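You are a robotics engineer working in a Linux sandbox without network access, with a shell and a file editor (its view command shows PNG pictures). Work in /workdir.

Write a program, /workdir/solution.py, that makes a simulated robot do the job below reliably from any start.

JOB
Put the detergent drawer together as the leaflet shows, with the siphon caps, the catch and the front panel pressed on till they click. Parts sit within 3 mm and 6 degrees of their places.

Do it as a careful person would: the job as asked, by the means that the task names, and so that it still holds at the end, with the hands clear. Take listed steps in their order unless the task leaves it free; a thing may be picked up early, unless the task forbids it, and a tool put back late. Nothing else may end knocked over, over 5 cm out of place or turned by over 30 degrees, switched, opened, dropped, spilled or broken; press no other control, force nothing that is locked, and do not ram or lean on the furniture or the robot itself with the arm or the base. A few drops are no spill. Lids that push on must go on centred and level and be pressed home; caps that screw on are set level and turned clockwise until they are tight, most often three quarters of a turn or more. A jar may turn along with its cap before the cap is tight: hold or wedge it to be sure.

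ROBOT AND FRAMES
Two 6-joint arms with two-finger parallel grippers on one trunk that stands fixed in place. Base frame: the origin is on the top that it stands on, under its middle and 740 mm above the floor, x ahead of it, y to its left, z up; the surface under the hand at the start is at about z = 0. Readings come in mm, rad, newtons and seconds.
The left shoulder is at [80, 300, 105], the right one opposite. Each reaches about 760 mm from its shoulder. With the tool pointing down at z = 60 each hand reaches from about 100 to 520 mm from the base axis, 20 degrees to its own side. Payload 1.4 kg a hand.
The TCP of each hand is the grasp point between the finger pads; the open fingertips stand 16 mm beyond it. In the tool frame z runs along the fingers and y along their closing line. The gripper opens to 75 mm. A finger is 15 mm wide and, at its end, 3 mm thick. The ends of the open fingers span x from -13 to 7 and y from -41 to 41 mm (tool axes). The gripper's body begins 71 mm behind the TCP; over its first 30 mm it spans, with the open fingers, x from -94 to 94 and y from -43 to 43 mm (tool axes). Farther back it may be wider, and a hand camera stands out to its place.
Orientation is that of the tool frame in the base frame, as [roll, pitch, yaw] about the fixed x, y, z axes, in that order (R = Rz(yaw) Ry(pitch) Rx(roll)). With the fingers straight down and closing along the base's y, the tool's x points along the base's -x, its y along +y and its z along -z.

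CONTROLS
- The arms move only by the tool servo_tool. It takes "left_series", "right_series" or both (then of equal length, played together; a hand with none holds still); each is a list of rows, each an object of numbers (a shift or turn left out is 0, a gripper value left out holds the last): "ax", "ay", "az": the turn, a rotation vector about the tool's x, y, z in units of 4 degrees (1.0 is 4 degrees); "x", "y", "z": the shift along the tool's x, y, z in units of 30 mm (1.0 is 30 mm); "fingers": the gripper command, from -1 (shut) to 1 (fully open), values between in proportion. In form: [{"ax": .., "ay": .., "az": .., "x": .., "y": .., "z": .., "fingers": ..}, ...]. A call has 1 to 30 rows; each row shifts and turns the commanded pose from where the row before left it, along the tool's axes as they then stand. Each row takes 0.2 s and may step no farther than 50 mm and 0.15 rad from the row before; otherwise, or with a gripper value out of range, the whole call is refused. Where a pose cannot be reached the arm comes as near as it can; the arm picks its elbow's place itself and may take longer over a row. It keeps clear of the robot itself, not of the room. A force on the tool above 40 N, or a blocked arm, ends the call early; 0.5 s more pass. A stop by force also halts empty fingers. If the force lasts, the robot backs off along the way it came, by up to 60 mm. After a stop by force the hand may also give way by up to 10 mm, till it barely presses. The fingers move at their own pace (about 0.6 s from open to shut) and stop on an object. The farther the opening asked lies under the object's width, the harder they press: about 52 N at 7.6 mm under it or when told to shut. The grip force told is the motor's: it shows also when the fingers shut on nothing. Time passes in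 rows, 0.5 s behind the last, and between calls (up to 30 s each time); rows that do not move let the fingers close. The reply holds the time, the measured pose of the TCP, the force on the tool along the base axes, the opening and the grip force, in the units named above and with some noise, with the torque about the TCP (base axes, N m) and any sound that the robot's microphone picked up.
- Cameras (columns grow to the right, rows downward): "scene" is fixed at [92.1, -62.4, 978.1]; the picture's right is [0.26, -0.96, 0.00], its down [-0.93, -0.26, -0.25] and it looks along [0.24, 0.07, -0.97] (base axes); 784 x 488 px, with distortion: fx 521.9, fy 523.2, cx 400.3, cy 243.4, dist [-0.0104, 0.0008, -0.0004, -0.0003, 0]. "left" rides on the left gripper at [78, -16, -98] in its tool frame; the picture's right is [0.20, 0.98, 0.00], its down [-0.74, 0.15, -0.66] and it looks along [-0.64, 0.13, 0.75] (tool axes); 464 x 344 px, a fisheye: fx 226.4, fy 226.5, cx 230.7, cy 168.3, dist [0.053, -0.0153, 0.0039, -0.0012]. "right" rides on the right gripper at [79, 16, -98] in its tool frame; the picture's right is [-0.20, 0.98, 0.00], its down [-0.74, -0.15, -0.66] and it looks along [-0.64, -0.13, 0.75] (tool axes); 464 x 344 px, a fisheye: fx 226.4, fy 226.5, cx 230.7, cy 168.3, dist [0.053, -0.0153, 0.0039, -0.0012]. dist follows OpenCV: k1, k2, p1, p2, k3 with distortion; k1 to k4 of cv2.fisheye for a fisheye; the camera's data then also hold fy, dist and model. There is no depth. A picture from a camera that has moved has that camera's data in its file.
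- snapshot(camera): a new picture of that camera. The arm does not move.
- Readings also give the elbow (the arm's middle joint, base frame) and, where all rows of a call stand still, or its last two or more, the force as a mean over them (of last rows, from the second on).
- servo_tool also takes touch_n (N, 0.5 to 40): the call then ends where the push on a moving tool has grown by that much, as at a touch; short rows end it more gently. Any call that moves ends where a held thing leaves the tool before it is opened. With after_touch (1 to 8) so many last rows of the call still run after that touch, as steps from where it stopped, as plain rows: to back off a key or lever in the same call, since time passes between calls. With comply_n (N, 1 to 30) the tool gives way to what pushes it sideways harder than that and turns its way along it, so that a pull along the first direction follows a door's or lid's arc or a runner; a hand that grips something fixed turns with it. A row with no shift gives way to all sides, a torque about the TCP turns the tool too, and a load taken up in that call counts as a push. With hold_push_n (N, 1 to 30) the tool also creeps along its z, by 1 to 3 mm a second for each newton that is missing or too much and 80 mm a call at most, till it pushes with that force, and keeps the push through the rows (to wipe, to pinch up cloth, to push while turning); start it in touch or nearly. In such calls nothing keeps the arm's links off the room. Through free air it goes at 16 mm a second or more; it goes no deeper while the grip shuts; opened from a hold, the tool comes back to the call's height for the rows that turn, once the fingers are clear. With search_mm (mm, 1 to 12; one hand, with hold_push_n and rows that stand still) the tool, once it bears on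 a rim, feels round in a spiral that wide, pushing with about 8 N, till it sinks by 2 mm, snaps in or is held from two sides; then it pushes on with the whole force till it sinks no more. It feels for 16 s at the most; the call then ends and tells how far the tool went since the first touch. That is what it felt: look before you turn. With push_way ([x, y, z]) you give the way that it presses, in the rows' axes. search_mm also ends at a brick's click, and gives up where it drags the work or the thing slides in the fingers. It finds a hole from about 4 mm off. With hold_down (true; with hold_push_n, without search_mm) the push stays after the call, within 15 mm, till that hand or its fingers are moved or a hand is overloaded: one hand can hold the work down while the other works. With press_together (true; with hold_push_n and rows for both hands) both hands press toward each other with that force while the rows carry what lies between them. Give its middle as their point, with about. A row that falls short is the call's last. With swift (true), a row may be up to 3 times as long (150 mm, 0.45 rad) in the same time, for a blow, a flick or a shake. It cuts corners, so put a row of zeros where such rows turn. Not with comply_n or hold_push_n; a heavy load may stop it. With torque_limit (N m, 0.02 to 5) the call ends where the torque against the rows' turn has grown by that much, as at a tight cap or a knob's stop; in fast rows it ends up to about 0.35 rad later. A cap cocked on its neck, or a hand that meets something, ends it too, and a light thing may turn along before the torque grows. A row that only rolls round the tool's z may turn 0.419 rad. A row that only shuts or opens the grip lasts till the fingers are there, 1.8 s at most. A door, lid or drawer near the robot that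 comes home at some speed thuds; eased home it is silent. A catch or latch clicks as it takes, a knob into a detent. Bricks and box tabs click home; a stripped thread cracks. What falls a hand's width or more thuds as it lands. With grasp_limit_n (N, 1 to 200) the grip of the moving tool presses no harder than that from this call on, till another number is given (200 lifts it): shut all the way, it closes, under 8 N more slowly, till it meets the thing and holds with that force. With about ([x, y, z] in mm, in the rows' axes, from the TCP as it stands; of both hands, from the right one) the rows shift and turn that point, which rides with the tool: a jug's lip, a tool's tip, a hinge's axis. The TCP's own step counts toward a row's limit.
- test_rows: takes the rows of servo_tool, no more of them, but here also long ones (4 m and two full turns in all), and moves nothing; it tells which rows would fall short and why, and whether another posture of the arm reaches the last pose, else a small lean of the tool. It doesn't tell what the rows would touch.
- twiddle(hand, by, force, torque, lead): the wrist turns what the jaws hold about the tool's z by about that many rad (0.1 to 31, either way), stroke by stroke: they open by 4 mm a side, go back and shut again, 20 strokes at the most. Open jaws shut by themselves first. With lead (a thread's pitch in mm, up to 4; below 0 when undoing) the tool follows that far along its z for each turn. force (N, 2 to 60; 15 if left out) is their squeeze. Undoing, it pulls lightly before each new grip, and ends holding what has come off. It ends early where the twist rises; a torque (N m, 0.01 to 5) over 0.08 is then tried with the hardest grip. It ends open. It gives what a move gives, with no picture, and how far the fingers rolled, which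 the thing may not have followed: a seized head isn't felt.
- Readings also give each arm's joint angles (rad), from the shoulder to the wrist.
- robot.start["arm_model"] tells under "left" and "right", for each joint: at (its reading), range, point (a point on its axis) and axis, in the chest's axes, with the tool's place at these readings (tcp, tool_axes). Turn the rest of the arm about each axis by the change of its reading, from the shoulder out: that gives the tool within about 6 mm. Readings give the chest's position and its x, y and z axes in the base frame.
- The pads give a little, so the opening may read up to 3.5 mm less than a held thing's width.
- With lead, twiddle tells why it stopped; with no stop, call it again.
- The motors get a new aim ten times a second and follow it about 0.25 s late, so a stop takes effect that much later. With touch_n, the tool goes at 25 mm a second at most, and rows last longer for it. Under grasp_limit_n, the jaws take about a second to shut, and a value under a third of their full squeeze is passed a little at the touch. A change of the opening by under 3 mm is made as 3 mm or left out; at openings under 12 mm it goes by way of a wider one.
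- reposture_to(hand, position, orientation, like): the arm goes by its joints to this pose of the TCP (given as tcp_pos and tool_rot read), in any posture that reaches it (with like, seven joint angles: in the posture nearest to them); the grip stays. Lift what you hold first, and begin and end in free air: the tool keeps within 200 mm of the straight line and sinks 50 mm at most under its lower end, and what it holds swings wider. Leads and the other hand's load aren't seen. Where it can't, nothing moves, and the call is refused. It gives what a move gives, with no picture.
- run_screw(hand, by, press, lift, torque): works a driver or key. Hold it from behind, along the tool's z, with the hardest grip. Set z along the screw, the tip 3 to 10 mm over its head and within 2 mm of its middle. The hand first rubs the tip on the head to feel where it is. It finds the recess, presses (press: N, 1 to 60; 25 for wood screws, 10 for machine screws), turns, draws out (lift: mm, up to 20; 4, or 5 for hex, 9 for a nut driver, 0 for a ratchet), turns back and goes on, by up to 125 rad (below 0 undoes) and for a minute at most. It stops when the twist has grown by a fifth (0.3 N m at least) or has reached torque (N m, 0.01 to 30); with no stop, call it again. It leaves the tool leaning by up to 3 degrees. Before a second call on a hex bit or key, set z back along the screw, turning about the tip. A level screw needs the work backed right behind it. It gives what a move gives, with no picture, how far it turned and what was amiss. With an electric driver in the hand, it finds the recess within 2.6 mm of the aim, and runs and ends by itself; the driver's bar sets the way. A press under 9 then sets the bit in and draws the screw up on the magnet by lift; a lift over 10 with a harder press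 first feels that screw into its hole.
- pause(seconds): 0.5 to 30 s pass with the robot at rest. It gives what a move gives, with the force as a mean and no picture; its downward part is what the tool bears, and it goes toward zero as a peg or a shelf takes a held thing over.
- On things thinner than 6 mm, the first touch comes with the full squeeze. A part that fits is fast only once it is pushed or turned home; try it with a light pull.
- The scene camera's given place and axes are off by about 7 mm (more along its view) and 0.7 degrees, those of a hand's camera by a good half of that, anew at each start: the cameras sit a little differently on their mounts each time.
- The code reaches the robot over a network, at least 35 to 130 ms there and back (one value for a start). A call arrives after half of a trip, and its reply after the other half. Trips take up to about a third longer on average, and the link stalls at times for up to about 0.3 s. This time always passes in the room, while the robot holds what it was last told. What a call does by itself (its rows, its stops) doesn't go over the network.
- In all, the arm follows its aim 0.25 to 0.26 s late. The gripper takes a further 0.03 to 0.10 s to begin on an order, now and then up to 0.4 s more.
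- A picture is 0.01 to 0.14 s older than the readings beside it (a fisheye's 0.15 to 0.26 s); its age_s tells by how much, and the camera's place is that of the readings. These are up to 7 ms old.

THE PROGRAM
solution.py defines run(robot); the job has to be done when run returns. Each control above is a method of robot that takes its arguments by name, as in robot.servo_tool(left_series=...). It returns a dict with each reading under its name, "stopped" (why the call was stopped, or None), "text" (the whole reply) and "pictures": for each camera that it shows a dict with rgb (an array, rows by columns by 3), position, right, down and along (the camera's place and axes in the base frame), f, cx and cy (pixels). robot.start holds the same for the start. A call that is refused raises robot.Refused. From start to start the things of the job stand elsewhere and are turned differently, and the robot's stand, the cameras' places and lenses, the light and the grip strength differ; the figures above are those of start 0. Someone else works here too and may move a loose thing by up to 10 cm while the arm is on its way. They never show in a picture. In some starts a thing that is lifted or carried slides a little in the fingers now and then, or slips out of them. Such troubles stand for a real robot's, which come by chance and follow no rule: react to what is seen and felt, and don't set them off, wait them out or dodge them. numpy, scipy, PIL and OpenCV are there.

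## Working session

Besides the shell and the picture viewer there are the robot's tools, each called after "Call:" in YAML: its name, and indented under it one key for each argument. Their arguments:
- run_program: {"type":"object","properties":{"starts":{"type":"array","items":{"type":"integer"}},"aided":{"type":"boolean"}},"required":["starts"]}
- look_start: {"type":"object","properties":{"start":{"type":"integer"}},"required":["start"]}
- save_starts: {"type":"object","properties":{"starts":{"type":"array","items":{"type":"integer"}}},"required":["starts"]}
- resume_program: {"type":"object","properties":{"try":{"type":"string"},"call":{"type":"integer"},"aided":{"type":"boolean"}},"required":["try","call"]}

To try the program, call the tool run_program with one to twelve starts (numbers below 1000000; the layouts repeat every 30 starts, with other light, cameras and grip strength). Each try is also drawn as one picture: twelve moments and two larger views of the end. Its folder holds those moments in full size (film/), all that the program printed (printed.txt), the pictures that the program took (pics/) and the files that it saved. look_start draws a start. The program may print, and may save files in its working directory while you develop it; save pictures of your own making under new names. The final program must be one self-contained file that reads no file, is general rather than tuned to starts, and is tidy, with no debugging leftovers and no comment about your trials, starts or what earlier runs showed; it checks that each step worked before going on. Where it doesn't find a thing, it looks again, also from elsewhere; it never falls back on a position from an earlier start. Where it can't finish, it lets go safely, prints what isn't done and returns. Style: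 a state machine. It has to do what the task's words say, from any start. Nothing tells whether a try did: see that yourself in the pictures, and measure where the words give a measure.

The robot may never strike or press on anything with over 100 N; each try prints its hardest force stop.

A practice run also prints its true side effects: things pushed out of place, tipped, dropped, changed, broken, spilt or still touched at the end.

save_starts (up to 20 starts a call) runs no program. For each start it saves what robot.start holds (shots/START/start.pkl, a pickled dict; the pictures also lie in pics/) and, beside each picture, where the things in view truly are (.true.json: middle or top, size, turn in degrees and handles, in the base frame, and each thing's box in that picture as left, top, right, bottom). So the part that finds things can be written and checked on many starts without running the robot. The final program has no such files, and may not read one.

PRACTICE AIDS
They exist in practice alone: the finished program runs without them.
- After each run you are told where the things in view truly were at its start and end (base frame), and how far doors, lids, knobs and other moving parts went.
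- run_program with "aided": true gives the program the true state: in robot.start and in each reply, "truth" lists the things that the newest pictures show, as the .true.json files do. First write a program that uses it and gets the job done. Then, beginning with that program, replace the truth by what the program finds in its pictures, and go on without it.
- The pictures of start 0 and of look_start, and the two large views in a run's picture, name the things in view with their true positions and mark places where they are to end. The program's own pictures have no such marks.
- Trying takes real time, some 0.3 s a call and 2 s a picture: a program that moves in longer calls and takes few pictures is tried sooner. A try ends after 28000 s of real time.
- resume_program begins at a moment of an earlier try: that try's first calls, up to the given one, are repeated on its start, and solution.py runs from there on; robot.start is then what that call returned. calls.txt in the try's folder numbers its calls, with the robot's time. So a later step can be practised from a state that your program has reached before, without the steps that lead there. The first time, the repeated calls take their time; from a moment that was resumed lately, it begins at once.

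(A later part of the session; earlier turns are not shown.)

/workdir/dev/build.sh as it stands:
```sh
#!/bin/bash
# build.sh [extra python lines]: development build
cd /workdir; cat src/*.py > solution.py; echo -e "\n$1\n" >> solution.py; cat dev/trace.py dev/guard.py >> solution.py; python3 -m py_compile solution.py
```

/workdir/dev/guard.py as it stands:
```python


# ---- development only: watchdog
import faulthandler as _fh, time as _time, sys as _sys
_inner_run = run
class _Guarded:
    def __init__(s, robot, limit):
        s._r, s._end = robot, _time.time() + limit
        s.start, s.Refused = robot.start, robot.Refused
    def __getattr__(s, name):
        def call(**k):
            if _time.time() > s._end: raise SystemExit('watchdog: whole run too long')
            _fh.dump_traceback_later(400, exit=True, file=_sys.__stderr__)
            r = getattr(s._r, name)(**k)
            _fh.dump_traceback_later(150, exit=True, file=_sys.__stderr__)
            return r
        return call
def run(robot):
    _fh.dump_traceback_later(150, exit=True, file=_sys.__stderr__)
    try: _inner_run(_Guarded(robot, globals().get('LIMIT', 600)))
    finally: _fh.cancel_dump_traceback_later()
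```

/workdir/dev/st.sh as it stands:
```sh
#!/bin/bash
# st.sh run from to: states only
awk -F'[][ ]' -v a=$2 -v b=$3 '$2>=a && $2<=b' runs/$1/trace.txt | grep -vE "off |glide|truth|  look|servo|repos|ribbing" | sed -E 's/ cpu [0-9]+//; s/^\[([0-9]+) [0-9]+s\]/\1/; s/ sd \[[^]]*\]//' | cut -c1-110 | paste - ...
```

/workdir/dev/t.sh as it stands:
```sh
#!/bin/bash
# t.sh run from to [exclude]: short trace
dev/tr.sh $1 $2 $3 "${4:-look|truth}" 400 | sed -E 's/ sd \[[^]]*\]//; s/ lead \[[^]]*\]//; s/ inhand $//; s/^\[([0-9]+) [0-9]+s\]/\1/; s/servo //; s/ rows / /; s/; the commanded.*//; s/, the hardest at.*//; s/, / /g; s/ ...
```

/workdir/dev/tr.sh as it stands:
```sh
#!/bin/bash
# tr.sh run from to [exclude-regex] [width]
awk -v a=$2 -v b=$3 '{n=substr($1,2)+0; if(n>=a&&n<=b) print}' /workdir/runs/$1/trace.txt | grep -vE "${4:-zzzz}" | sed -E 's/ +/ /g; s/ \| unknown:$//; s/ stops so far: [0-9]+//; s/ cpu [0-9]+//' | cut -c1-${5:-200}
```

View /workdir/runs/031_start239/film.png

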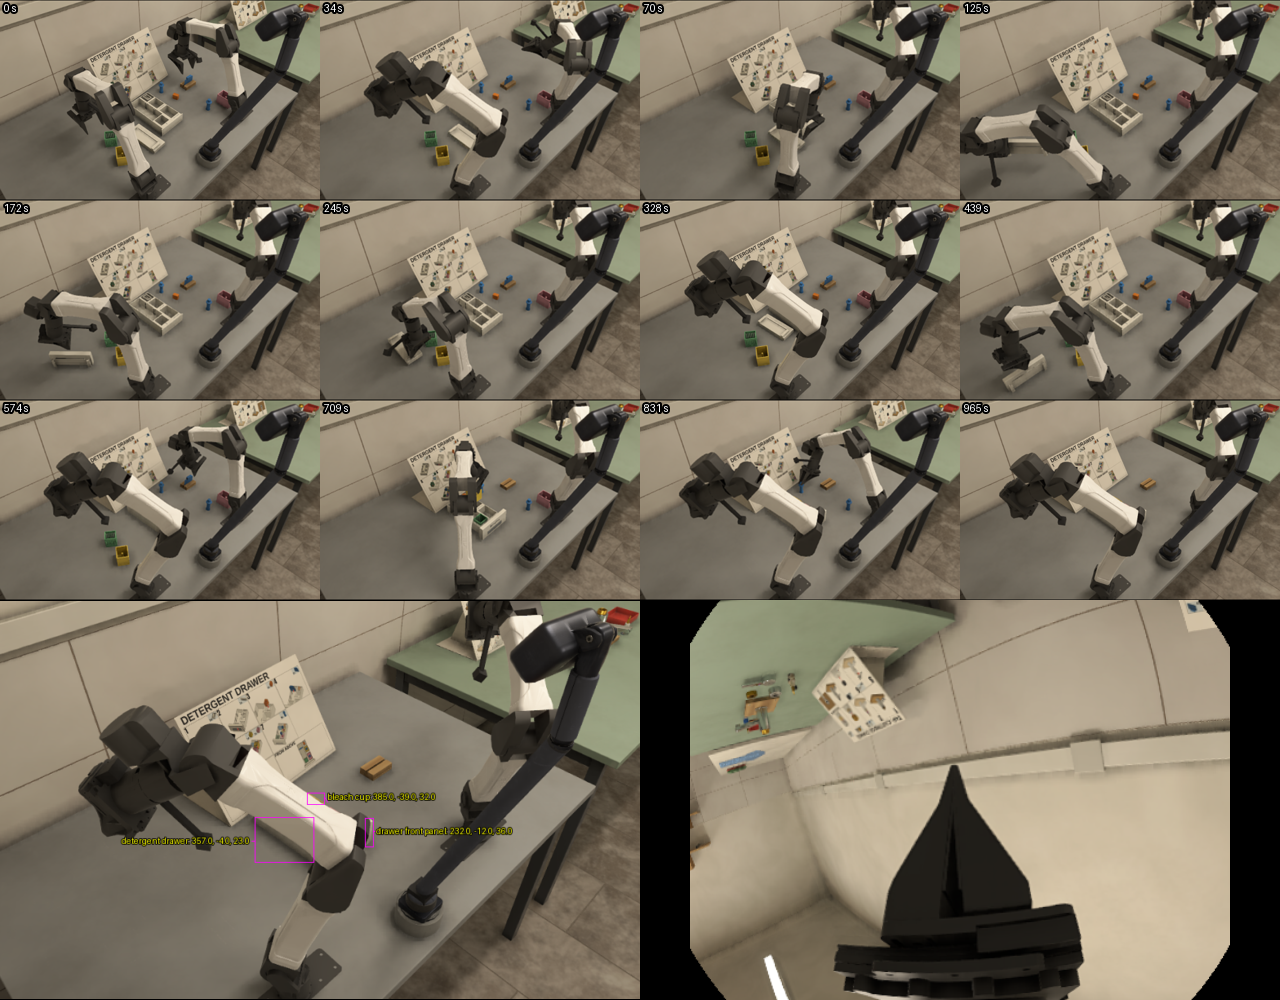

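```bash
cd /workdir; cat dev/sheet.py; ls runs/031_start239/pics | grep png | head -130 | paste -sd' '; sed -n 1,260p runs/031_start239/calls.txt | awk '{printf "%s:%s%s ", $1,$2,substr($4,2,1)}' | cut -c1-3000
```

```text
import pickle,sys,cv2,numpy as np
def pics(run):
    L=pickle.load(open(f'/workdir/runs/{run}/log.pkl','rb'))
    return [(r.get('tag'),list(r['pictures'].values())[0]) for r in L if r.get('pictures')]
def sheet(ims,n,name='a'):
    while len(ims)%n: ims.append(ims[0]*0)
    cv2.imwrite(f'/workdir/view/{name}.png',np.vstack([np.hstack(ims[i:i+n]) for i in range(0,len(ims),n)]))
if __name__=='__main__':
    P=pics(sys.argv[1]); idx=eval(sys.argv[2]); n=int(sys.argv[3]); z=float(sys.argv[4]); box=eval(sys.argv[5]) if len(sys.argv)>5 else (0,0,464,344)
    ims=[]
    for i in idx:
        im=P[i][1]['rgb'][::-1,::-1,::-1][box[1]:box[3],box[0]:box[2]]
        im=cv2.resize(im,None,fx=z,fy=z,interpolation=cv2.INTER_CUBIC); cv2.putText(im,f'{i} {P[i][0]}',(5,15),0,0.5,(0,0,255),1); ims.append(im)
    sheet(ims,n); print([(i,p[0]) for i,p in enumerate(P)])
000_left.png 000_right.png 000_scene.png 005_scene.png 006_left.png 007_right.png 011_left.png 015_right.png 018_scene.png 021_right.png 024_right.png 029_left.png 032_left.png 035_left.png 040_left.png 044_left.png 048_left.png 054_left.png 056_left.png 060_left.png 062_left.png 066_left.png 070_left.png 073_left.png 080_left.png 083_left.png 086_left.png 089_left.png 091_left.png 097_scene.png 100_left.png 102_left.png 105_left.png 108_left.png 110_left.png 116_scene.png 118_left.png 121_left.png 123_left.png 126_left.png 128_left.png 132_left.png 134_left.png 137_left.png 140_left.png 145_left.png 147_left.png 151_left.png 153_left.png 156_left.png 159_left.png 162_left.png 164_left.png 171_left.png 173_left.png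 175_left.png 178_left.png 180_left.png 185_left.png 187_left.png 191_left.png 196_scene.png 198_left.png 200_left.png 204_left.png 206_left.png 209_left.png 212_left.png 217_scene.png 219_left.png 221_left.png 225_left.png 227_left.png 229_left.png 232_left.png 234_left.png 237_left.png 244_left.png 246_left.png 248_left.png 250_left.png 254_left.png 256_left.png 259_left.png 261_left.png 264_right.png 268_left.png 269_right.png 277_left.png 284_left.png 287_left.png 289_right.png 292_right.png 295_right.png 298_right.png 300_right.png 303_right.png 306_right.png 309_left.png 311_right.png 312_left.png 315_right.png 316_left.png 318_right.png 319_left.png 321_right.png 322_left.png 331_right.png 334_right.png 338_right.png 341_right.png 343_right.png 346_right.png 349_right.png 352_left.png 355_right.png 356_left.png 358_right.png 359_left.png 361_right.png 362_left.png 366_right.png 369_right.png 370_left.png 373_left.png 376_left.png 378_left.png 382_left.png 384_left.png 387_right.png
1:6.4e 2:12.6e 3:12.7n 4:14.3n 5:21.4n 6:28.0e 7:28.1n 8:33.9e 9:37.5e 10:37.5n 11:43.6e 12:43.6n 13:50.4e 14:50.5n 15:56.7e 16:56.9n 17:64.6e 18:70.5e 19:70.5n 20:72.6e 21:74.8e 22:74.8n 23:76.6e 24:76.7n 25:77.8e 26:79.0e 27:82.4e 28:82.5n 29:89.3e 30:90.9e 31:91.0n 32:93.2e 33:95.3e 34:95.4n 35:97.2e 36:98.4e 37:100.0e 38:102.8e 39:102.9n 40:107.3e 41:107.3n 42:109.3e 43:111.5e 44:111.5n 45:113.2e 46:113.3n 47:114.5e 48:117.7e 49:117.8n 50:124.6e 51:125.4e 52:125.4n 53:127.7e 54:129.9e 55:129.9n 56:131.8e 57:133.0e 58:134.4e 59:136.1e 60:138.7e 61:138.8n 62:142.6e 63:142.7n 64:147.6e 65:147.6n 66:149.2e 67:151.3e 68:151.4n 69:153.2e 70:153.3n 71:155.2e 72:157.7e 73:159.3e 74:163.0e 75:163.0n 76:171.9e 77:172.0n 78:176.7e 79:176.7n 80:182.1e 81:182.1n 82:183.6e 83:185.8e 84:185.8n 85:187.9e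 86:188.0n 87:189.8e 88:193.4e 89:195.0e 90:198.5e 91:198.5n 92:208.6e 93:208.7n 94:217.8e 95:217.8n 96:222.4e 97:222.5n 98:224.5e 99:226.7e 100:226.7n 101:228.6e 102:228.6n 103:231.0e 104:234.2e 105:234.3n 106:238.5e 107:238.6n 108:240.7e 109:242.9e 110:243.0n 111:245.2e 112:245.3n 113:247.1e 114:248.3e 115:249.9e 116:252.7e 117:252.8n 118:257.5e 119:257.5n 120:259.4e 121:261.6e 122:261.7n 123:263.3e 124:263.4n 125:264.6e 126:267.8e 127:267.9n 128:274.1e 129:274.2n 130:276.3e 131:278.5e 132:278.5n 133:280.8e 134:280.8n 135:282.5e 136:283.6e 137:284.8e 138:286.6e 139:289.2e 140:289.4n 141:293.1e 142:293.2n 143:298.7e 144:298.7n 145:300.3e 146:302.5e 147:302.5n 148:304.4e 149:304.5n 150:305.6e 151:307.4e 152:309.6e 153:309.6n 154:311.6e 155:311.6n 156:312.8e 157:314.5e 158:317.7e 159:317.7n 160:322.1e 161:323.7e 162:328.2e 163:328.2n 164:337.7e 165:337.7n 166:345.0e 167:345.1n 168:347.0e 169:349.2e 170:349.2n 171:351.0e 172:351.0n 173:353.0e 174:356.4e 175:356.4n 176:363.2e 177:364.4e 178:364.4n 179:366.5e 180:368.9e 181:373.9e 182:374.0n 183:383.4e 184:383.4n 185:390.0e 186:390.0n 187:392.1e 188:394.3e 189:394.4n 190:396.6e 191:396.7n 192:398.3e 193:398.4n 194:399.6e 195:403.6e 196:403.7n 197:409.5e 198:409.5n 199:411.7e 200:413.9e 201:413.9n 202:415.8e 203:416.9e 204:417.9e 205:419.7e 206:422.3e 207:422.3n 208:426.3e 209:426.3n 210:430.4e 211:430.4n 212:434.8e 213:434.8n 214:436.4e 215:438.6e 216:438.6n 217:440.6e 218:440.6n 219:442.5e 220:445.7e 221:445.7n 222:452.6e 223:452.6n 224:454.6e 225:461.0e 226:461.1n 227:463.3e 228:465.5e 229:465.5n 230:465.8n 231:468.4e 232:470.2e 233:472.1e 234:474.1e 235:476.9e 236:479.1e 237:481.4e 238:481.5n 239:483.8e 240:485.0e 241:486.2e 242:487.5e 243:488.7e 244:488.8n 245:490.1e 246:492.3e 247:492.4n 248:498.8e 249:498.8n 250:505.0e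 251:509.9e 252:509.9n 253:512.0e 254:514.1e 255:514.2n 256:516.5e 257:516.5n 258:518.2e 259:518.2n 260:520.0e 
```

```bash
cd /workdir; dev/build.sh "LIMIT=3600\nOVERLAYS=True"; python3 - <<'E'
import cv2,glob,numpy as np
fs=[f for f in sorted(glob.glob('runs/031_start239/pics/*_left.png')) if 35<=int(f.split('/')[-1][:3])<=248]
ims=[]
for f in fs:
    im=cv2.resize(cv2.imread(f)[::-1,::-1],None,fx=.42,fy=.42,interpolation=cv2.INTER_AREA); cv2.putText(im,f.split('/')[-1][:3],(3,14),0,.5,(0,0,255),1); ims.append(im)
ims+=[ims[0]*0]*(-len(ims)%9)
cv2.imwrite('view/a.png',np.vstack([np.hstack(ims[i:i+9]) for i in range(0,len(ims),9)]))
E
```

```text
(no output)
```

View /workdir/view/a.png

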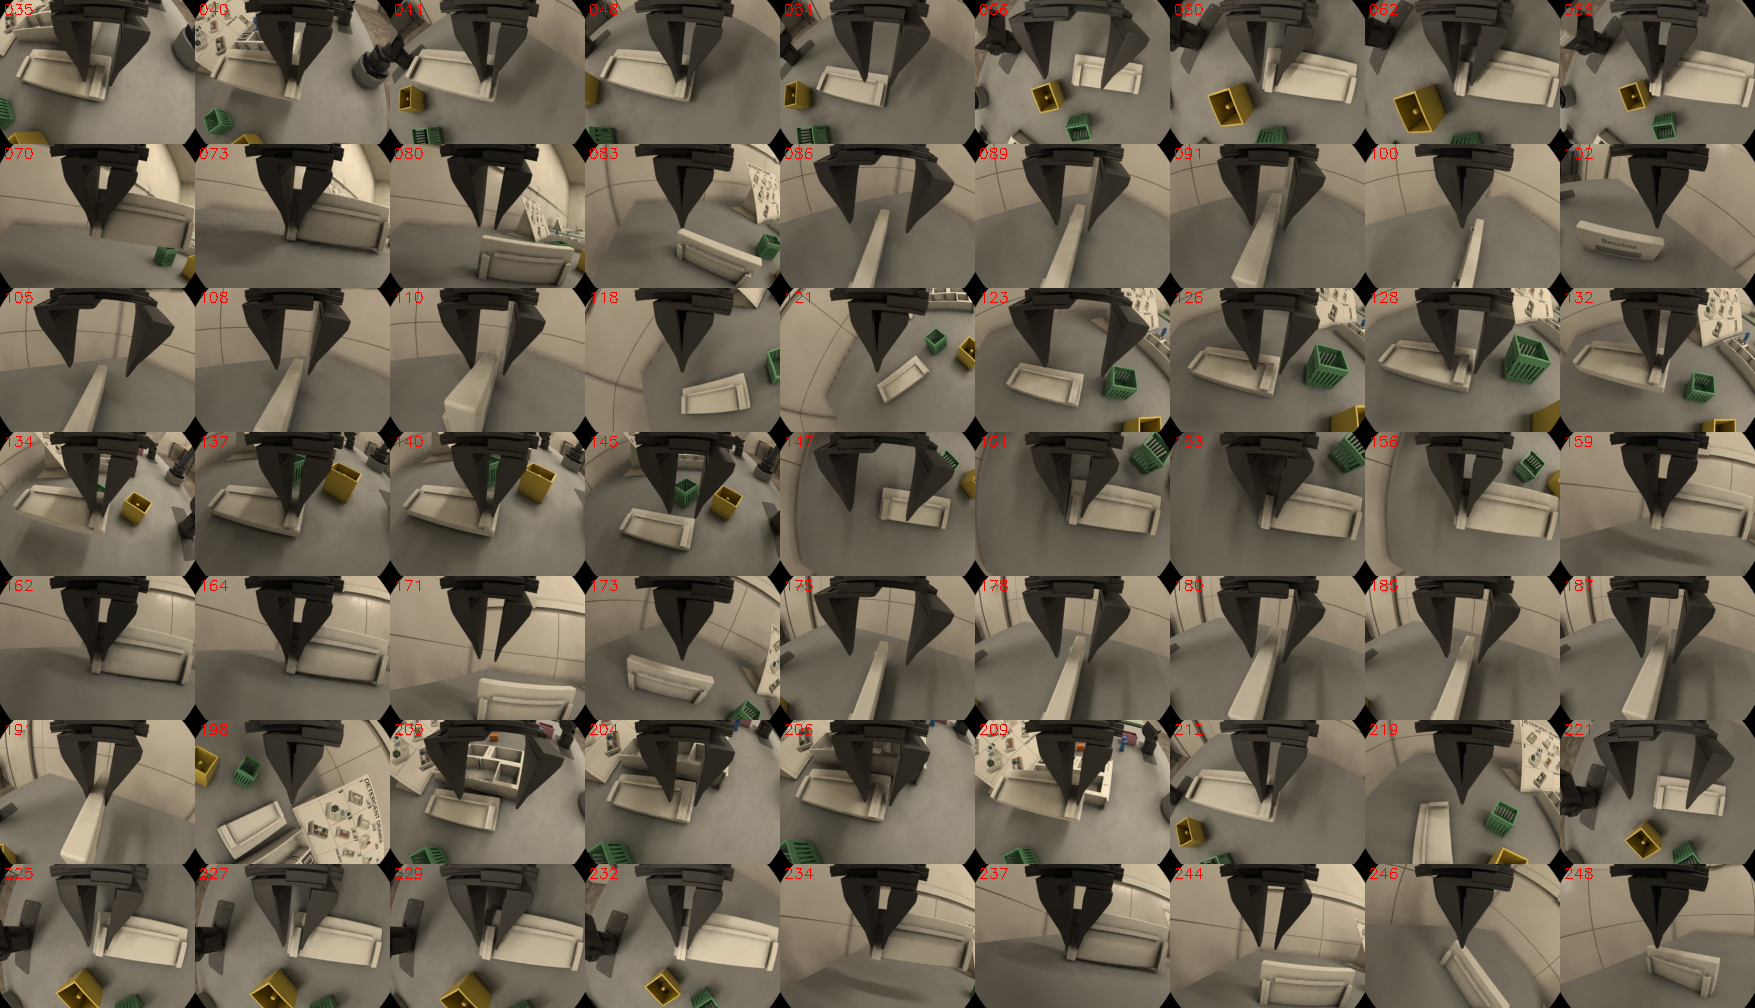

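Call:
run_program:
  starts: [229,233,237,239]
  aided: true

```text
start 229: the program ran to its end; ended at 662 s after 360 calls; force stops 0; side effects: none; picture: runs/032_start229/film.png
truly, at the start (base frame, mm): detergent drawer middle [361.0, 28.0, 23.0], turned -101.0 degrees; softener cup middle [221.0, -270.0, 28.0], turned -147.0 degrees; bleach cup middle [524.0, 202.0, 28.0], turned -137.0 degrees; tablet basket middle [372.0, 207.0, 28.0], turned -60.0 degrees; liquid gate middle [398.0, -310.0, 37.0], turned -90.0 degrees; siphon cap middle [162.0, -173.0, 34.0], turned -97.0 degrees; siphon cap middle [463.0, -230.0, 14.0], turned 94.0 degrees; release catch middle [333.0, -152.0, 14.0], turned -123.0 degrees; drawer front panel middle [219.0, 224.0, 36.0], turned -77.0 degrees; detergent drawer leaflet middle [702.0, 2.0, 133.0], turned -91.0 degrees
truly, at the end (base frame, mm): detergent drawer middle [369.0, 26.0, 23.0], turned -101.0 degrees; softener cup middle [302.0, 2.0, 32.0], turned 79.0 degrees; bleach cup middle [388.0, -16.0, 32.0], turned -101.0 degrees; tablet basket middle [300.0, 69.0, 32.0], turned -101.0 degrees; liquid gate middle [439.0, 43.0, 35.0], turned 79.0 degrees; siphon cap middle [302.0, 2.0, 43.0], turned -123.0 degrees; siphon cap middle [388.0, -16.0, 43.0], turned 87.0 degrees; release catch middle [453.0, -27.0, 48.0], turned -101.0 degrees; drawer front panel middle [246.0, 50.0, 36.0], turned -101.0 degrees
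[357 650s] finish second cap cpu 65
[359 662s] plans/taps panel:1/3 catch:1/1 gate:1/0 basket:1/0 bleach:1/0 softener:1/0 first:2/0 second:2/0

start 233: the program ran to its end; ended at 617 s after 331 calls; force stops 0; side effects: none; picture: runs/032_start233/film.png
truly, at the start (base frame, mm): detergent drawer middle [347.0, 10.0, 23.0], turned -62.0 degrees; softener cup middle [547.0, -257.0, 28.0], turned 106.0 degrees; bleach cup middle [459.0, 240.0, 28.0], turned -151.0 degrees; tablet basket middle [109.0, 165.0, 28.0], turned 156.0 degrees; liquid gate middle [398.0, -310.0, 37.0], turned -90.0 degrees; siphon cap middle [231.0, -171.0, 14.0], turned 35.0 degrees; siphon cap middle [462.0, -230.0, 34.0], turned -90.0 degrees; release catch middle [470.0, -145.0, 14.0], turned -63.0 degrees; drawer front panel middle [313.0, 256.0, 36.0], turned -85.0 degrees; detergent drawer leaflet middle [633.0, 20.0, 133.0], turned -95.0 degrees
truly, at the end (base frame, mm): detergent drawer middle [348.0, 13.0, 23.0], turned -60.0 degrees; softener cup middle [312.0, -48.0, 32.0], turned -60.0 degrees; bleach cup middle [388.0, -5.0, 32.0], turned 120.0 degrees; tablet basket middle [267.0, 1.0, 32.0], turned 119.0 degrees; liquid gate middle [389.0, 72.0, 35.0], turned -61.0 degrees; siphon cap middle [388.0, -5.0, 43.0], turned 44.0 degrees; siphon cap middle [312.0, -48.0, 43.0], turned -56.0 degrees; release catch middle [445.0, 28.0, 48.0], turned -60.0 degrees; drawer front panel middle [239.0, -49.0, 36.0], turned -60.0 degrees
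halted: right arm: it fell short
[127 242s] recover basket cpu 27
[128 244s] inspect basket cpu 27
[328 606s] finish second cap cpu 60
[330 616s] plans/taps panel:1/3 catch:1/0 gate:1/0 basket:2/0 bleach:1/0 softener:1/0 first:3/0 second:1/0

start 237: the program ran to its end; ended at 1021 s after 568 calls; force stops 0; side effects: none; picture: runs/032_start237/film.png
truly, at the start (base frame, mm): detergent drawer middle [360.0, 0.0, 23.0], turned -90.0 degrees; softener cup middle [182.0, -138.0, 28.0], turned -100.0 degrees; bleach cup middle [463.0, 207.0, 28.0], turned 106.0 degrees; tablet basket middle [564.0, 325.0, 28.0], turned -90.0 degrees; liquid gate middle [398.0, -310.0, 37.0], turned -90.0 degrees; siphon cap middle [276.0, -193.0, 34.0], turned -100.0 degrees; siphon cap middle [360.0, -235.0, 14.0], turned -174.0 degrees; release catch middle [371.0, -125.0, 10.0], turned -90.0 degrees; drawer front panel middle [286.0, 171.0, 15.0], turned -14.0 degrees; detergent drawer leaflet middle [617.0, -96.0, 133.0], turned -93.0 degrees
truly, at the end (base frame, mm): detergent drawer middle [345.0, 10.0, 23.0], turned -90.0 degrees; softener cup middle [284.0, -26.0, 32.0], turned -90.0 degrees; bleach cup middle [371.0, -26.0, 32.0], turned 90.0 degrees; tablet basket middle [268.0, 38.0, 32.0], turned -90.0 degrees; liquid gate middle [409.0, 40.0, 35.0], turned 90.0 degrees; siphon cap middle [284.0, -26.0, 43.0], turned -77.0 degrees; siphon cap middle [371.0, -26.0, 43.0], turned -85.0 degrees; release catch middle [437.0, -26.0, 48.0], turned -88.0 degrees; drawer front panel middle [219.0, 9.0, 36.0], turned -90.0 degrees
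[91 188s]   NO ROUTE right
[139 269s] put_away panel cpu 29
[565 1009s] finish second cap cpu 105
[567 1020s] plans/taps panel:6/3 catch:2/2 gate:1/0 basket:1/0 bleach:1/0 softener:1/0 first:3/0 second:1/2

start 239: the program ran to its end; ended at 671 s after 374 calls; force stops 0; side effects: none; picture: runs/032_start239/film.png
truly, at the start (base frame, mm): detergent drawer middle [353.0, -11.0, 23.0], turned -88.0 degrees; softener cup middle [164.0, -338.0, 28.0], turned 90.0 degrees; bleach cup middle [253.0, 266.0, 28.0], turned -123.0 degrees; tablet basket middle [363.0, 248.0, 28.0], turned -125.0 degrees; liquid gate middle [398.0, -310.0, 37.0], turned -90.0 degrees; siphon cap middle [198.0, -240.0, 34.0], turned -114.0 degrees; siphon cap middle [464.0, -161.0, 34.0], turned -65.0 degrees; release catch middle [372.0, -180.0, 14.0], turned -73.0 degrees; drawer front panel middle [269.0, 121.0, 15.0], turned 4.0 degrees; detergent drawer leaflet middle [619.0, -76.0, 133.0], turned -84.0 degrees
truly, at the end (base frame, mm): detergent drawer middle [355.0, -3.0, 23.0], turned -87.0 degrees; softener cup middle [296.0, -41.0, 32.0], turned -87.0 degrees; bleach cup middle [384.0, -38.0, 32.0], turned 93.0 degrees; tablet basket middle [277.0, 24.0, 32.0], turned 92.0 degrees; liquid gate middle [419.0, 30.0, 35.0], turned 93.0 degrees; siphon cap middle [296.0, -41.0, 43.0], turned 54.0 degrees; siphon cap middle [384.0, -38.0, 43.0], turned 173.0 degrees; release catch middle [449.0, -35.0, 48.0], turned 93.0 degrees; drawer front panel middle [230.0, -8.0, 36.0], turned -87.0 degrees
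[371 661s] finish second cap cpu 69
[373 671s] plans/taps panel:3/3 catch:1/0 gate:1/0 basket:1/0 bleach:1/0 softener:1/1 first:1/0 second:1/0
```

```bash
cd /workdir; dev/st.sh 032_start237 0 260 4200; echo; echo; dev/st.sh 032_start233 112 140 1200; dev/t.sh 032_start233 122 128 "look|truth" 400 | cut -c1-400; grep -h "fell short\|would meet\|out of reach" runs/032_start233/trace.txt | cut -c1-600
```

```text
0 survey |12 search |12 next_step |12 plan panel|12 plan panel left w 11 pad [72. 10. 28.] +15 +15 [290. 179.  14.] [282. 169.  20.]|12 reach panel|14 straddle panel|19 plan panel|19 plan panel left w 11 pad [72. 10. 28.] +30 +30 [272. 239.  14.] [251. 218.  20.]|19 reach panel|22 straddle panel|28   sink to 0.3 got 1.3|30 grip panel|32 carry panel|35 set_down panel|39   sink to -2.0 got -0.2|39 release panel|43 plan panel|43 plan panel left w 11 pad [72. 12. 28.] +45 -45 [220. 200.  14.] [259. 205.   0.]|43 reach panel|46 straddle panel|52   sink to 0.3 got 0.2|53 grip panel|55 carry panel|59 set_down panel|63   sink to -2.0 got -0.3|63 release panel|68 plan panel|68 find_front panel|70   face True panel(1 5 -0 t0/0 y16/12)|70 plan panel|70 plan panel left w 20 pad [  0. -10.  65.] -15 -15 [261. 199.  36.] final|70 reach panel|72 straddle panel|76   sink to 0.3 got -0.6|77 grip panel|79 carry panel|82 watch panel|85 hook panel|89 start_over panel|90 carry panel|91   NO ROUTE right|93 watch panel|96 hook panel|116 start_over panel|117 carry panel|121 watch panel|124 hook panel|138 start_over panel|139 put_away panel|139 carry panel|143 set_down panel|149   sink to -2.0 got -2.7|149 release panel|153 plan panel|153 find_front panel|155   face True panel(1 3 0 t0/0 y-121/-124)|155 plan panel|155 plan panel right w 20 pad [  0. -10.  65.] -30 -30 [220. 205.  36.] final|155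 reach panel|159 straddle panel|163   sink to 0.3 got -0.4|164 grip panel|166 carry panel|169 watch panel|172 hook panel|187 lower panel|188   sink to -3.0 got -0.5|188 press panel|189 release panel|194 check panel|194 checked panel taps 3 [-0.34 -0.39  0.67  0.06 -0.63 -0.61] click accept|194 accept panel|194 next_step panel|194 plan catch|194 find_ribs catch|196 plan catch|196 plan catch right w 30 pad [ 4.  0. 14.] +15 +15 [ 388. -113.   10.] [ 304. -347.   10.]|196 reach catch|199 straddle catch|205   sink to 0.3 got -0.3|206 grip catch|208 carry catch|212 set_down catch|216   sink to -2.0 got 2.1|216 release catch|220 plan catch|220 find_ribs catch|226 plan catch|226 plan catch right w 30 pad [-4.  0. 29.] +30 -60 [ 298. -360.   10.] final|226 reach catch|229 straddle catch|235   sink to 0.3 got 0.0|236 grip catch|238 carry catch|242 watch catch|245 enter catch|255   sink to 4.0 got 10.8|255 enter catch


113   sink to 34.0 got 33.8|113 lower gate|114   sink to -3.0 got 0.9|114 release gate|119 check gate|120 checked gate taps 0 [ 0.49 -0.3   0.36 -0.07 -0.26 -0.03]  accept|120 accept gate|120 next_step gate|120 plan basket|120 plan basket right w 46 pad [ 0.  0. 55.] +15 +15 [103. 167.  28.] final|120 reach basket|123 straddle basket|127 recover basket|128 inspect basket|131 plan basket|131 plan basket left w 46 pad [ 0.  0. 55.] +0 +0 [103. 167.  28.] final|131 reach basket|134 straddle basket|138   sink to 0.3 got -0.2|139 grip basket
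122 r 23 [99.6 167.8 111.5] F [0.4 0.5 1.3] w 74.9 0.0 
123 straddle basket
124 r 5 [103.4 172.8 100.5] F [2.6 9.2 1.2] w 65.9 0.1 
125 r 8 [100.3 171.8 90.3] F [-1.5 -3.7 1.0] w 65.9 0.1 
126 off 1.15 [-0.76 -0.74 15.31] [-0.74 -0.32 -0.22]
127 r 6 [99.5 173.7 80.2] F [0.7 -0.2 2.0] w 65.9 0.0 
127 recover basket
128 r 8 [99.2 172.0 107.3] F [-2.3 -9.5 -3.0] w 65.9 0.1 
128 inspect basket
```

```bash
cd /workdir; dev/st.sh 032_start239 0 100 1800; echo; cat dev/grips.py | head -30; grep -l "left the tool" runs/0{1[6-9],2,3}*/printed.txt | wc -l; for f in $(grep -l "left the tool" runs/0{1[6-9],2}*/trace.txt); do grep -q "DROP" $f || { echo -n "$f: "; awk '/ cpu /{st=$3" "$4} /left the tool/&&/servo/{printf "%s %s; ", $1, st}' $f; echo; }; done
```

```text
0 survey |12 search |16 next_step |16 plan panel|16 plan panel left w 11 pad [72. 10. 28.] +15 +15 [278. 124.  14.] [349. 365.  20.]|16 reach panel|19 straddle panel|23   sink to 0.3 got 1.8|25 grip panel|27 carry panel|31 set_down panel|35   sink to -2.0 got -0.1|35 release panel|39 plan panel|39 plan panel left w 11 pad [72. 12. 28.] +45 -45 [339. 400.  14.] [376. 444.   0.]|39 reach panel|41 straddle panel|47   sink to 0.3 got 0.1|48 grip panel|50 carry panel|53 set_down panel|57   sink to -2.0 got 1.3|57 release panel|62 plan panel|62 find_front panel|64   face True panel(6 4 -0 t0/0 y45/45)|64 plan panel|64 plan panel left w 20 pad [  0. -10.  65.] -15 -15 [382. 439.  36.] final|64 reach panel|66 straddle panel|74   sink to 0.3 got -0.3|75 grip panel|77 carry panel|80 watch panel|84 hook panel|96 lower panel|97   sink to -3.0 got 7.8|97 press panel|99 release panel

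"grips.py runs: every grip with its outcome"
import sys,re,glob
for d in sorted(glob.glob('/workdir/runs/'+sys.argv[1])):
    L=open(d+'/trace.txt').read().splitlines(); plan=None
    for i,l in enumerate(L):
        m=re.search(r'\] plan (.*) (left|right) w (\d+) pad (\[.*?\]) (\S+)',l)
        if m: plan=m.groups()
        if re.search(r'\] grip ',l) and re.search(sys.argv[2],plan[0]+' '+plan[2]):
            offs=[];sinks=[];shut=None;F=None
            for k in L[i+1:]:
                if re.search(r'\] \w+ .*cpu',k): nxt=k.split()[2]; break
                m=re.search(r' off (\S+) \[(.*?)\]',k)
                if m: offs.append((float(m[1]),[float(x) for x in m[2].split()]))
                m=re.search(r'got (\S+)',k)
                if m: sinks.append(m[1])
                m=re.search(r' 2 rows .* F (\[.*?\]) w (\S+) (\S+)',k)
                if m and shut is None and sinks: shut=m[2]; F=m[1]
            print(d[-3:],l.split()[0][1:],plan[0].split()[0],plan[1][0],plan[2],re.sub(r'[ .]+',' ',plan[3]),plan[4],'n',len(offs),'sinks',*sinks,'last',offs[-1:] and offs[-1][1],'shut',shut,nxt)
19
runs/017_start121/trace.txt: [328 grip bleach; 
runs/017_start128/trace.txt: [22 grip panel; 
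runs/018_start133/trace.txt: [292 grip softener; 
runs/018_start142/trace.txt: [23 carry panel; 
runs/018_start143/trace.txt: [23 grip panel; 
runs/019_start150/trace.txt: [302 grip first; 
runs/026_start176/trace.txt: [105 grip panel; [150 grip panel; 
runs/029_start208/trace.txt: [24 grip panel; 
```

```bash
cd /workdir; dev/t.sh 032_start239 72 84; for r in 229 237; do ls runs/031_start$r/pics | grep scene.png | paste -sd' '; done; python3 - <<'E'
import cv2,glob,numpy as np
rows=[]
for r in (229,237):
    fs=sorted(glob.glob('runs/031_start%d/pics/*.png'%r)); sc=[i for i,f in enumerate(fs) if 'scene' in f and int(f.split('/')[-1][:3])>20]
    for i in sc[:2]:
        ims=[]
        for f in fs[i-3:i]+fs[i+1:i+3]:
            im=cv2.resize(cv2.imread(f)[::-1,::-1],(325,241),interpolation=cv2.INTER_AREA); cv2.putText(im,'%d %s'%(r,f.split('/')[-1][:5]),(3,14),0,.5,(0,0,255),1); ims.append(im)
        rows.append(np.hstack(ims))
cv2.imwrite('view/a.png',np.vstack(rows))
E
```

```text
72 l 8 [376.7 426.0 94.1] F [-0.4 0.3 2.2] w 39.7 0.1 
73 off 0.92 [-0.53 0.68 23.93] [-0.05 -0.11 -0.1 ]
74 l 6 [377.1 425.6 70.0] F [0.1 1.2 2.3] w 39.7 0.0 
74 glide short by [0. -0.5 0.6]
74 sink to 0.3 got -0.3
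75 off 0.58 [-0.51 0.21 -0.46] [0.1 0.21 0.04]
75 grip panel
76 l 2 [377.5 425.6 69.9] F [0.4 0.7 4.3] w 18.6 55.4 
77 l 13 [377.9 425.0 164.3] F [-6.1 -1.6 -5.7] w 18.6 55.0 
77 carry panel
79 l 25 [224.7 -7.2 164.5] F [-3.4 5.1 -5.3] w 18.6 54.8 
80 watch panel
81 l 6 [224.6 -5.7 131.2] F [3.1 -7.2 2.6] w 18.6 55.7 
82 r 30 [94.4 -100.3 186.8] F [-0.6 -2.5 2.5] w 0.0 42.6 
83 r 2 [94.4 -100.3 186.7] F [-1.5 -2.3 3.2] w 0.0 42.4 
84 hook panel
000_scene.png 005_scene.png 017_scene.png 203_scene.png
000_scene.png 005_scene.png 017_scene.png 124_scene.png
```

View /workdir/view/a.png

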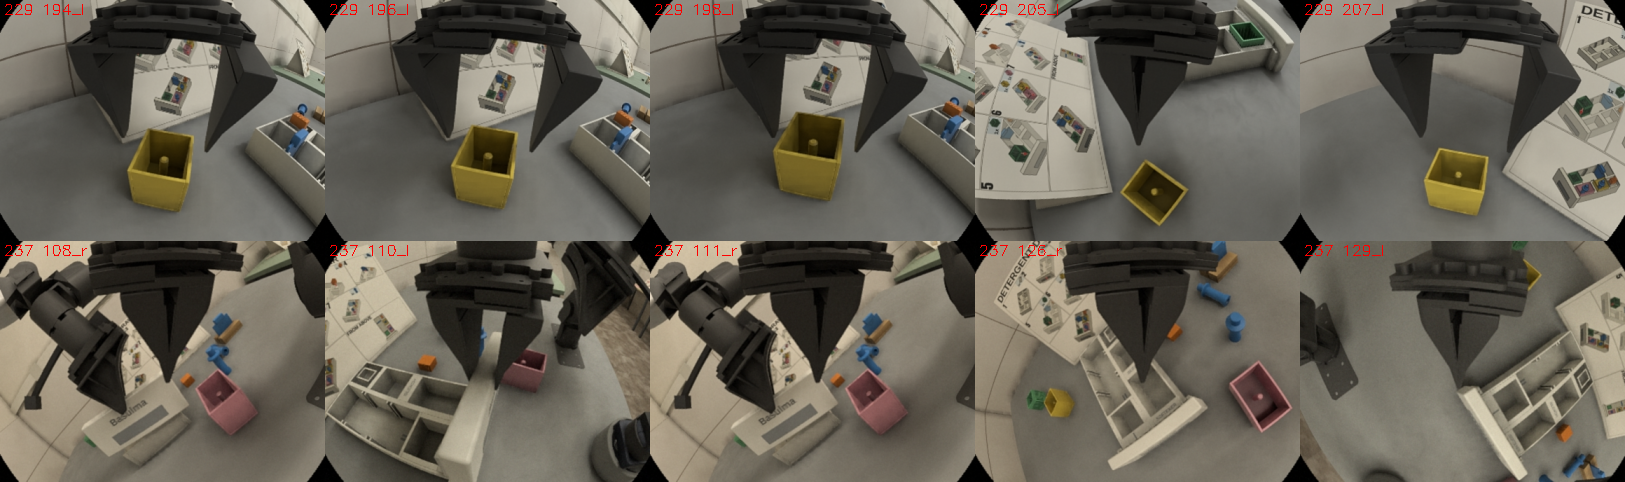

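```bash
cd /workdir; dev/t.sh 032_start237 77 139 "look|glide" 200 | cut -c1-200
```

```text
77 vs truth drawer(12 11 0 t0/0 y-87/-90) panel(0 6 0 t0/0 y15/12)
77 off 1.81 [-1.6 -0.69 -0.83] [0.18 0.6 -0.04]
77 grip panel
78 l 2 [257.4 181.9 73.5] F [0.5 -1.2 4.4] w 18.9 57.6 
79 l 13 [254.7 180.9 167.3] F [-2.6 3.7 -5.0] w 18.9 57.9 
79 carry panel
80 vs truth drawer(12 11 0 t0/0 y-87/-90) panel(2 6 0 t1/1 y15/12)
81 l 21 [228.2 -1.9 166.5] F [-3.0 6.6 -4.2] w 18.6 57.8 
82 vs truth drawer(12 11 -0 t0/0 y-87/-90) panel(12 5 -1 t2/2 y-87/-89) softener(18 2 -0 t0/0 y83/-100)
82 watch panel
83 l 5 [229.6 -4.0 140.3] F [2.4 -6.2 2.3] w 18.6 57.9 
84 r 29 [124.5 -93.1 117.3] F [2.4 -2.0 1.6] w 0.0 44.2 
85 vs truth drawer(-8 23 -0 t0/0 y-86/-90) panel(14 3 -17 t2/1 y-87/-90)
85 hook panel
86 l 8 [204.0 -18.0 162.8] F [-1.4 7.0 -4.5] w 18.6 58.0 
87 l 8 [203.6 -16.9 154.6] F [4.7 -6.7 3.1] w 18.6 58.2 
88 vs truth drawer(12 11 -0 t0/0 y-87/-90) panel(14 3 -17 t8/10 y-86/-88)
89 vs truth panel(16 3 -17 t8/10 y-86/-88)
89 start_over panel
90 l 9 [202.6 -11.6 200.1] F [2.2 0.0 -2.4] w 18.6 57.9 
90 carry panel
91 vs truth drawer(14 12 -0 t0/0 y-87/-90) panel(17 2 -16 t4/7 y-86/-88)
91 NO ROUTE right
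92 l 10 [226.3 -1.3 188.4] F [2.1 -5.6 1.9] w 18.6 57.6 
93 vs truth drawer(11 11 -0 t0/0 y-87/-90) panel(14 3 -17 t0/3 y-87/-89) softener(17 2 -0 t0/0 y83/-100)
93 watch panel
94 l 6 [226.7 0.5 155.1] F [2.0 -6.2 3.2] w 18.6 58.2 
95 r 10 [144.9 -115.3 116.8] F [2.6 -1.5 -3.9] w 0.0 44.3 
96 vs truth panel(16 3 -19 t2/3 y-86/-89)
96 hook panel
97 l 6 [221.8 -27.5 164.0] F [-3.2 8.0 -5.8] w 18.6 58.1 
98 l 8 [221.2 -25.3 156.8] F [4.7 -6.9 3.6] w 18.6 58.0 
99 vs truth drawer(11 11 -0 t0/0 y-87/-90) panel(16 5 -18 t9/10 y-87/-90)
100 vs truth panel(16 4 -18 t8/10 y-87/-90)
100 off 2.00 [-1.23 1.23 1.18] [0.47 -0.09 0.28] inhand [-0.61 4.16 16.95 0.1 -1. -0.88]
101 l 8 [221.0 -25.5 155.0] F [4.6 -6.6 2.4] w 18.6 57.8 
102 vs truth drawer(11 11 -0 t0/0 y-87/-90) panel(16 3 -18 t8/9 y-87/-90)
103 vs truth panel(16 3 -18 t8/9 y-87/-90)
103 off 2.14 [-1.72 0.16 -0.66] [-0.16 0.1 -0.26] inhand [-0.44 4.19 16.92 0.29 -1.17 -0.71]
104 l 8 [223.3 -25.6 154.6] F [4.8 -7.1 3.7] w 18.6 58.6 
105 vs truth drawer(11 11 -0 t0/0 y-87/-90) panel(17 4 -18 t8/9 y-87/-90)
106 vs truth panel(17 4 -18 t8/9 y-87/-90)
106 off 1.51 [1.07 0.91 -0.88] [0.03 0.03 0.09] inhand [-0.38 4.29 16.96 0.41 -1.16 -0.68]
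107 l 8 [222.7 -25.8 155.4] F [3.8 -6.7 2.8] w 18.6 57.9 
108 vs truth drawer(11 11 -0 t0/0 y-87/-90) panel(16 3 -17 t8/9 y-87/-90)
109 vs truth panel(16 3 -17 t8/9 y-87/-90)
109 off 0.64 [0.28 0.22 0.17] [-0.13 0.22 -0.16] inhand [-0.44 4.27 16.92 0.58 -1.26 -0.58]
110 l 8 [221.5 -25.9 137.8] F [4.1 -7.9 2.2] w 18.6 57.8 
111 l 5 [229.2 -27.0 136.7] F [-3.4 6.1 -4.3] w 18.6 57.7 
112 l 7 [231.0 -16.8 137.0] F [2.7 -8.7 2.6] w 18.6 57.9 
113 l 6 [236.5 -8.6 136.9] F [2.1 -7.6 1.6] w 18.6 58.6 
114 l 11 [241.5 8.9 130.8] F [2.3 -6.4 1.8] w 18.6 57.9 
115 l 7 [241.0 8.0 123.6] F [2.5 -4.9 4.5] w 18.6 57.6 
116 vs truth drawer(14 14 -0 t0/0 y-87/-90) panel(17 3 -18 t1/2 y-90/-93)
116 start_over panel
117 l 10 [241.0 9.3 181.9] F [-3.8 4.3 -5.7] w 18.6 57.6 
117 carry panel
118 vs truth drawer(14 14 -0 t0/0 y-87/-90) panel(17 3 -17 t1/1 y-90/-93)
119 r 27 [279.2 -449.7 380.1] F [-0.2 1.9 -7.2] w 0.0 44.7 
120 l 10 [226.2 -0.0 186.6] F [-1.5 5.5 -5.4] w 18.6 58.3 
121 vs truth drawer(11 11 -1 t0/0 y-87/-90) panel(16 2 -18 t0/2 y-87/-90) softener(17 2 -0 t0/0 y83/-100)
121 watch panel
122 l 6 [226.3 1.4 154.8] F [3.3 -6.0 2.5] w 18.6 58.2 
123 r 30 [120.4 -108.6 175.2] F [-1.7 -0.1 2.3] w 0.0 44.9 
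124 vs truth panel(16 1 -15 t1/2 y-87/-90)
124 hook panel
125 l 6 [223.1 -27.0 158.3] F [-1.2 8.1 -4.9] w 18.6 58.1 
126 l 8 [221.0 -24.3 152.4] F [3.9 -6.4 3.1] w 18.6 58.6 
127 vs truth drawer(11 11 -1 t0/0 y-87/-90) panel(16 3 -16 t8/10 y-87/-89)
128 vs truth panel(16 2 -14 t8/10 y-87/-89)
128 off 1.94 [-1.63 1.02 0.01] [0.15 0.31 0.07] inhand [-1.96 4.38 14.43 0.41 -1.34 -0.22]
129 l 8 [222.2 -24.7 151.4] F [3.7 -8.3 3.2] w 18.6 58.4 
130 vs truth drawer(11 11 -1 t0/0 y-87/-90) panel(17 2 -15 t8/10 y-87/-89)
131 vs truth panel(17 2 -14 t8/10 y-87/-89)
131 off 0.51 [-0.12 0.44 -0.88] [0.3 -0.01 0.03] inhand [-2.19 4.25 14.22 0.45 -1.41 -0.17]
132 l 8 [221.6 -25.4 135.3] F [3.1 -7.7 2.9] w 18.6 57.8 
133 l 5 [228.4 -27.9 134.5] F [-3.2 5.9 -4.4] w 18.6 58.2 
134 l 7 [231.2 -15.6 135.0] F [2.0 -7.7 3.1] w 18.6 58.1 
135 l 6 [236.3 -7.8 135.4] F [3.2 -7.3 2.3] w 18.6 58.3 
136 l 11 [242.3 10.4 128.6] F [2.8 -6.1 2.1] w 18.6 57.8 
137 l 8 [241.8 9.4 122.9] F [2.5 -3.9 4.0] w 18.6 58.4 
138 vs truth drawer(14 14 -1 t0/0 y-86/-90) panel(17 1 -14 t1/1 y-90/-93)
138 start_over panel
139 l 10 [241.1 10.2 182.0] F [-2.3 4.9 -5.9] w 18.6 57.9 
139 put_away panel
139 carry panel
```

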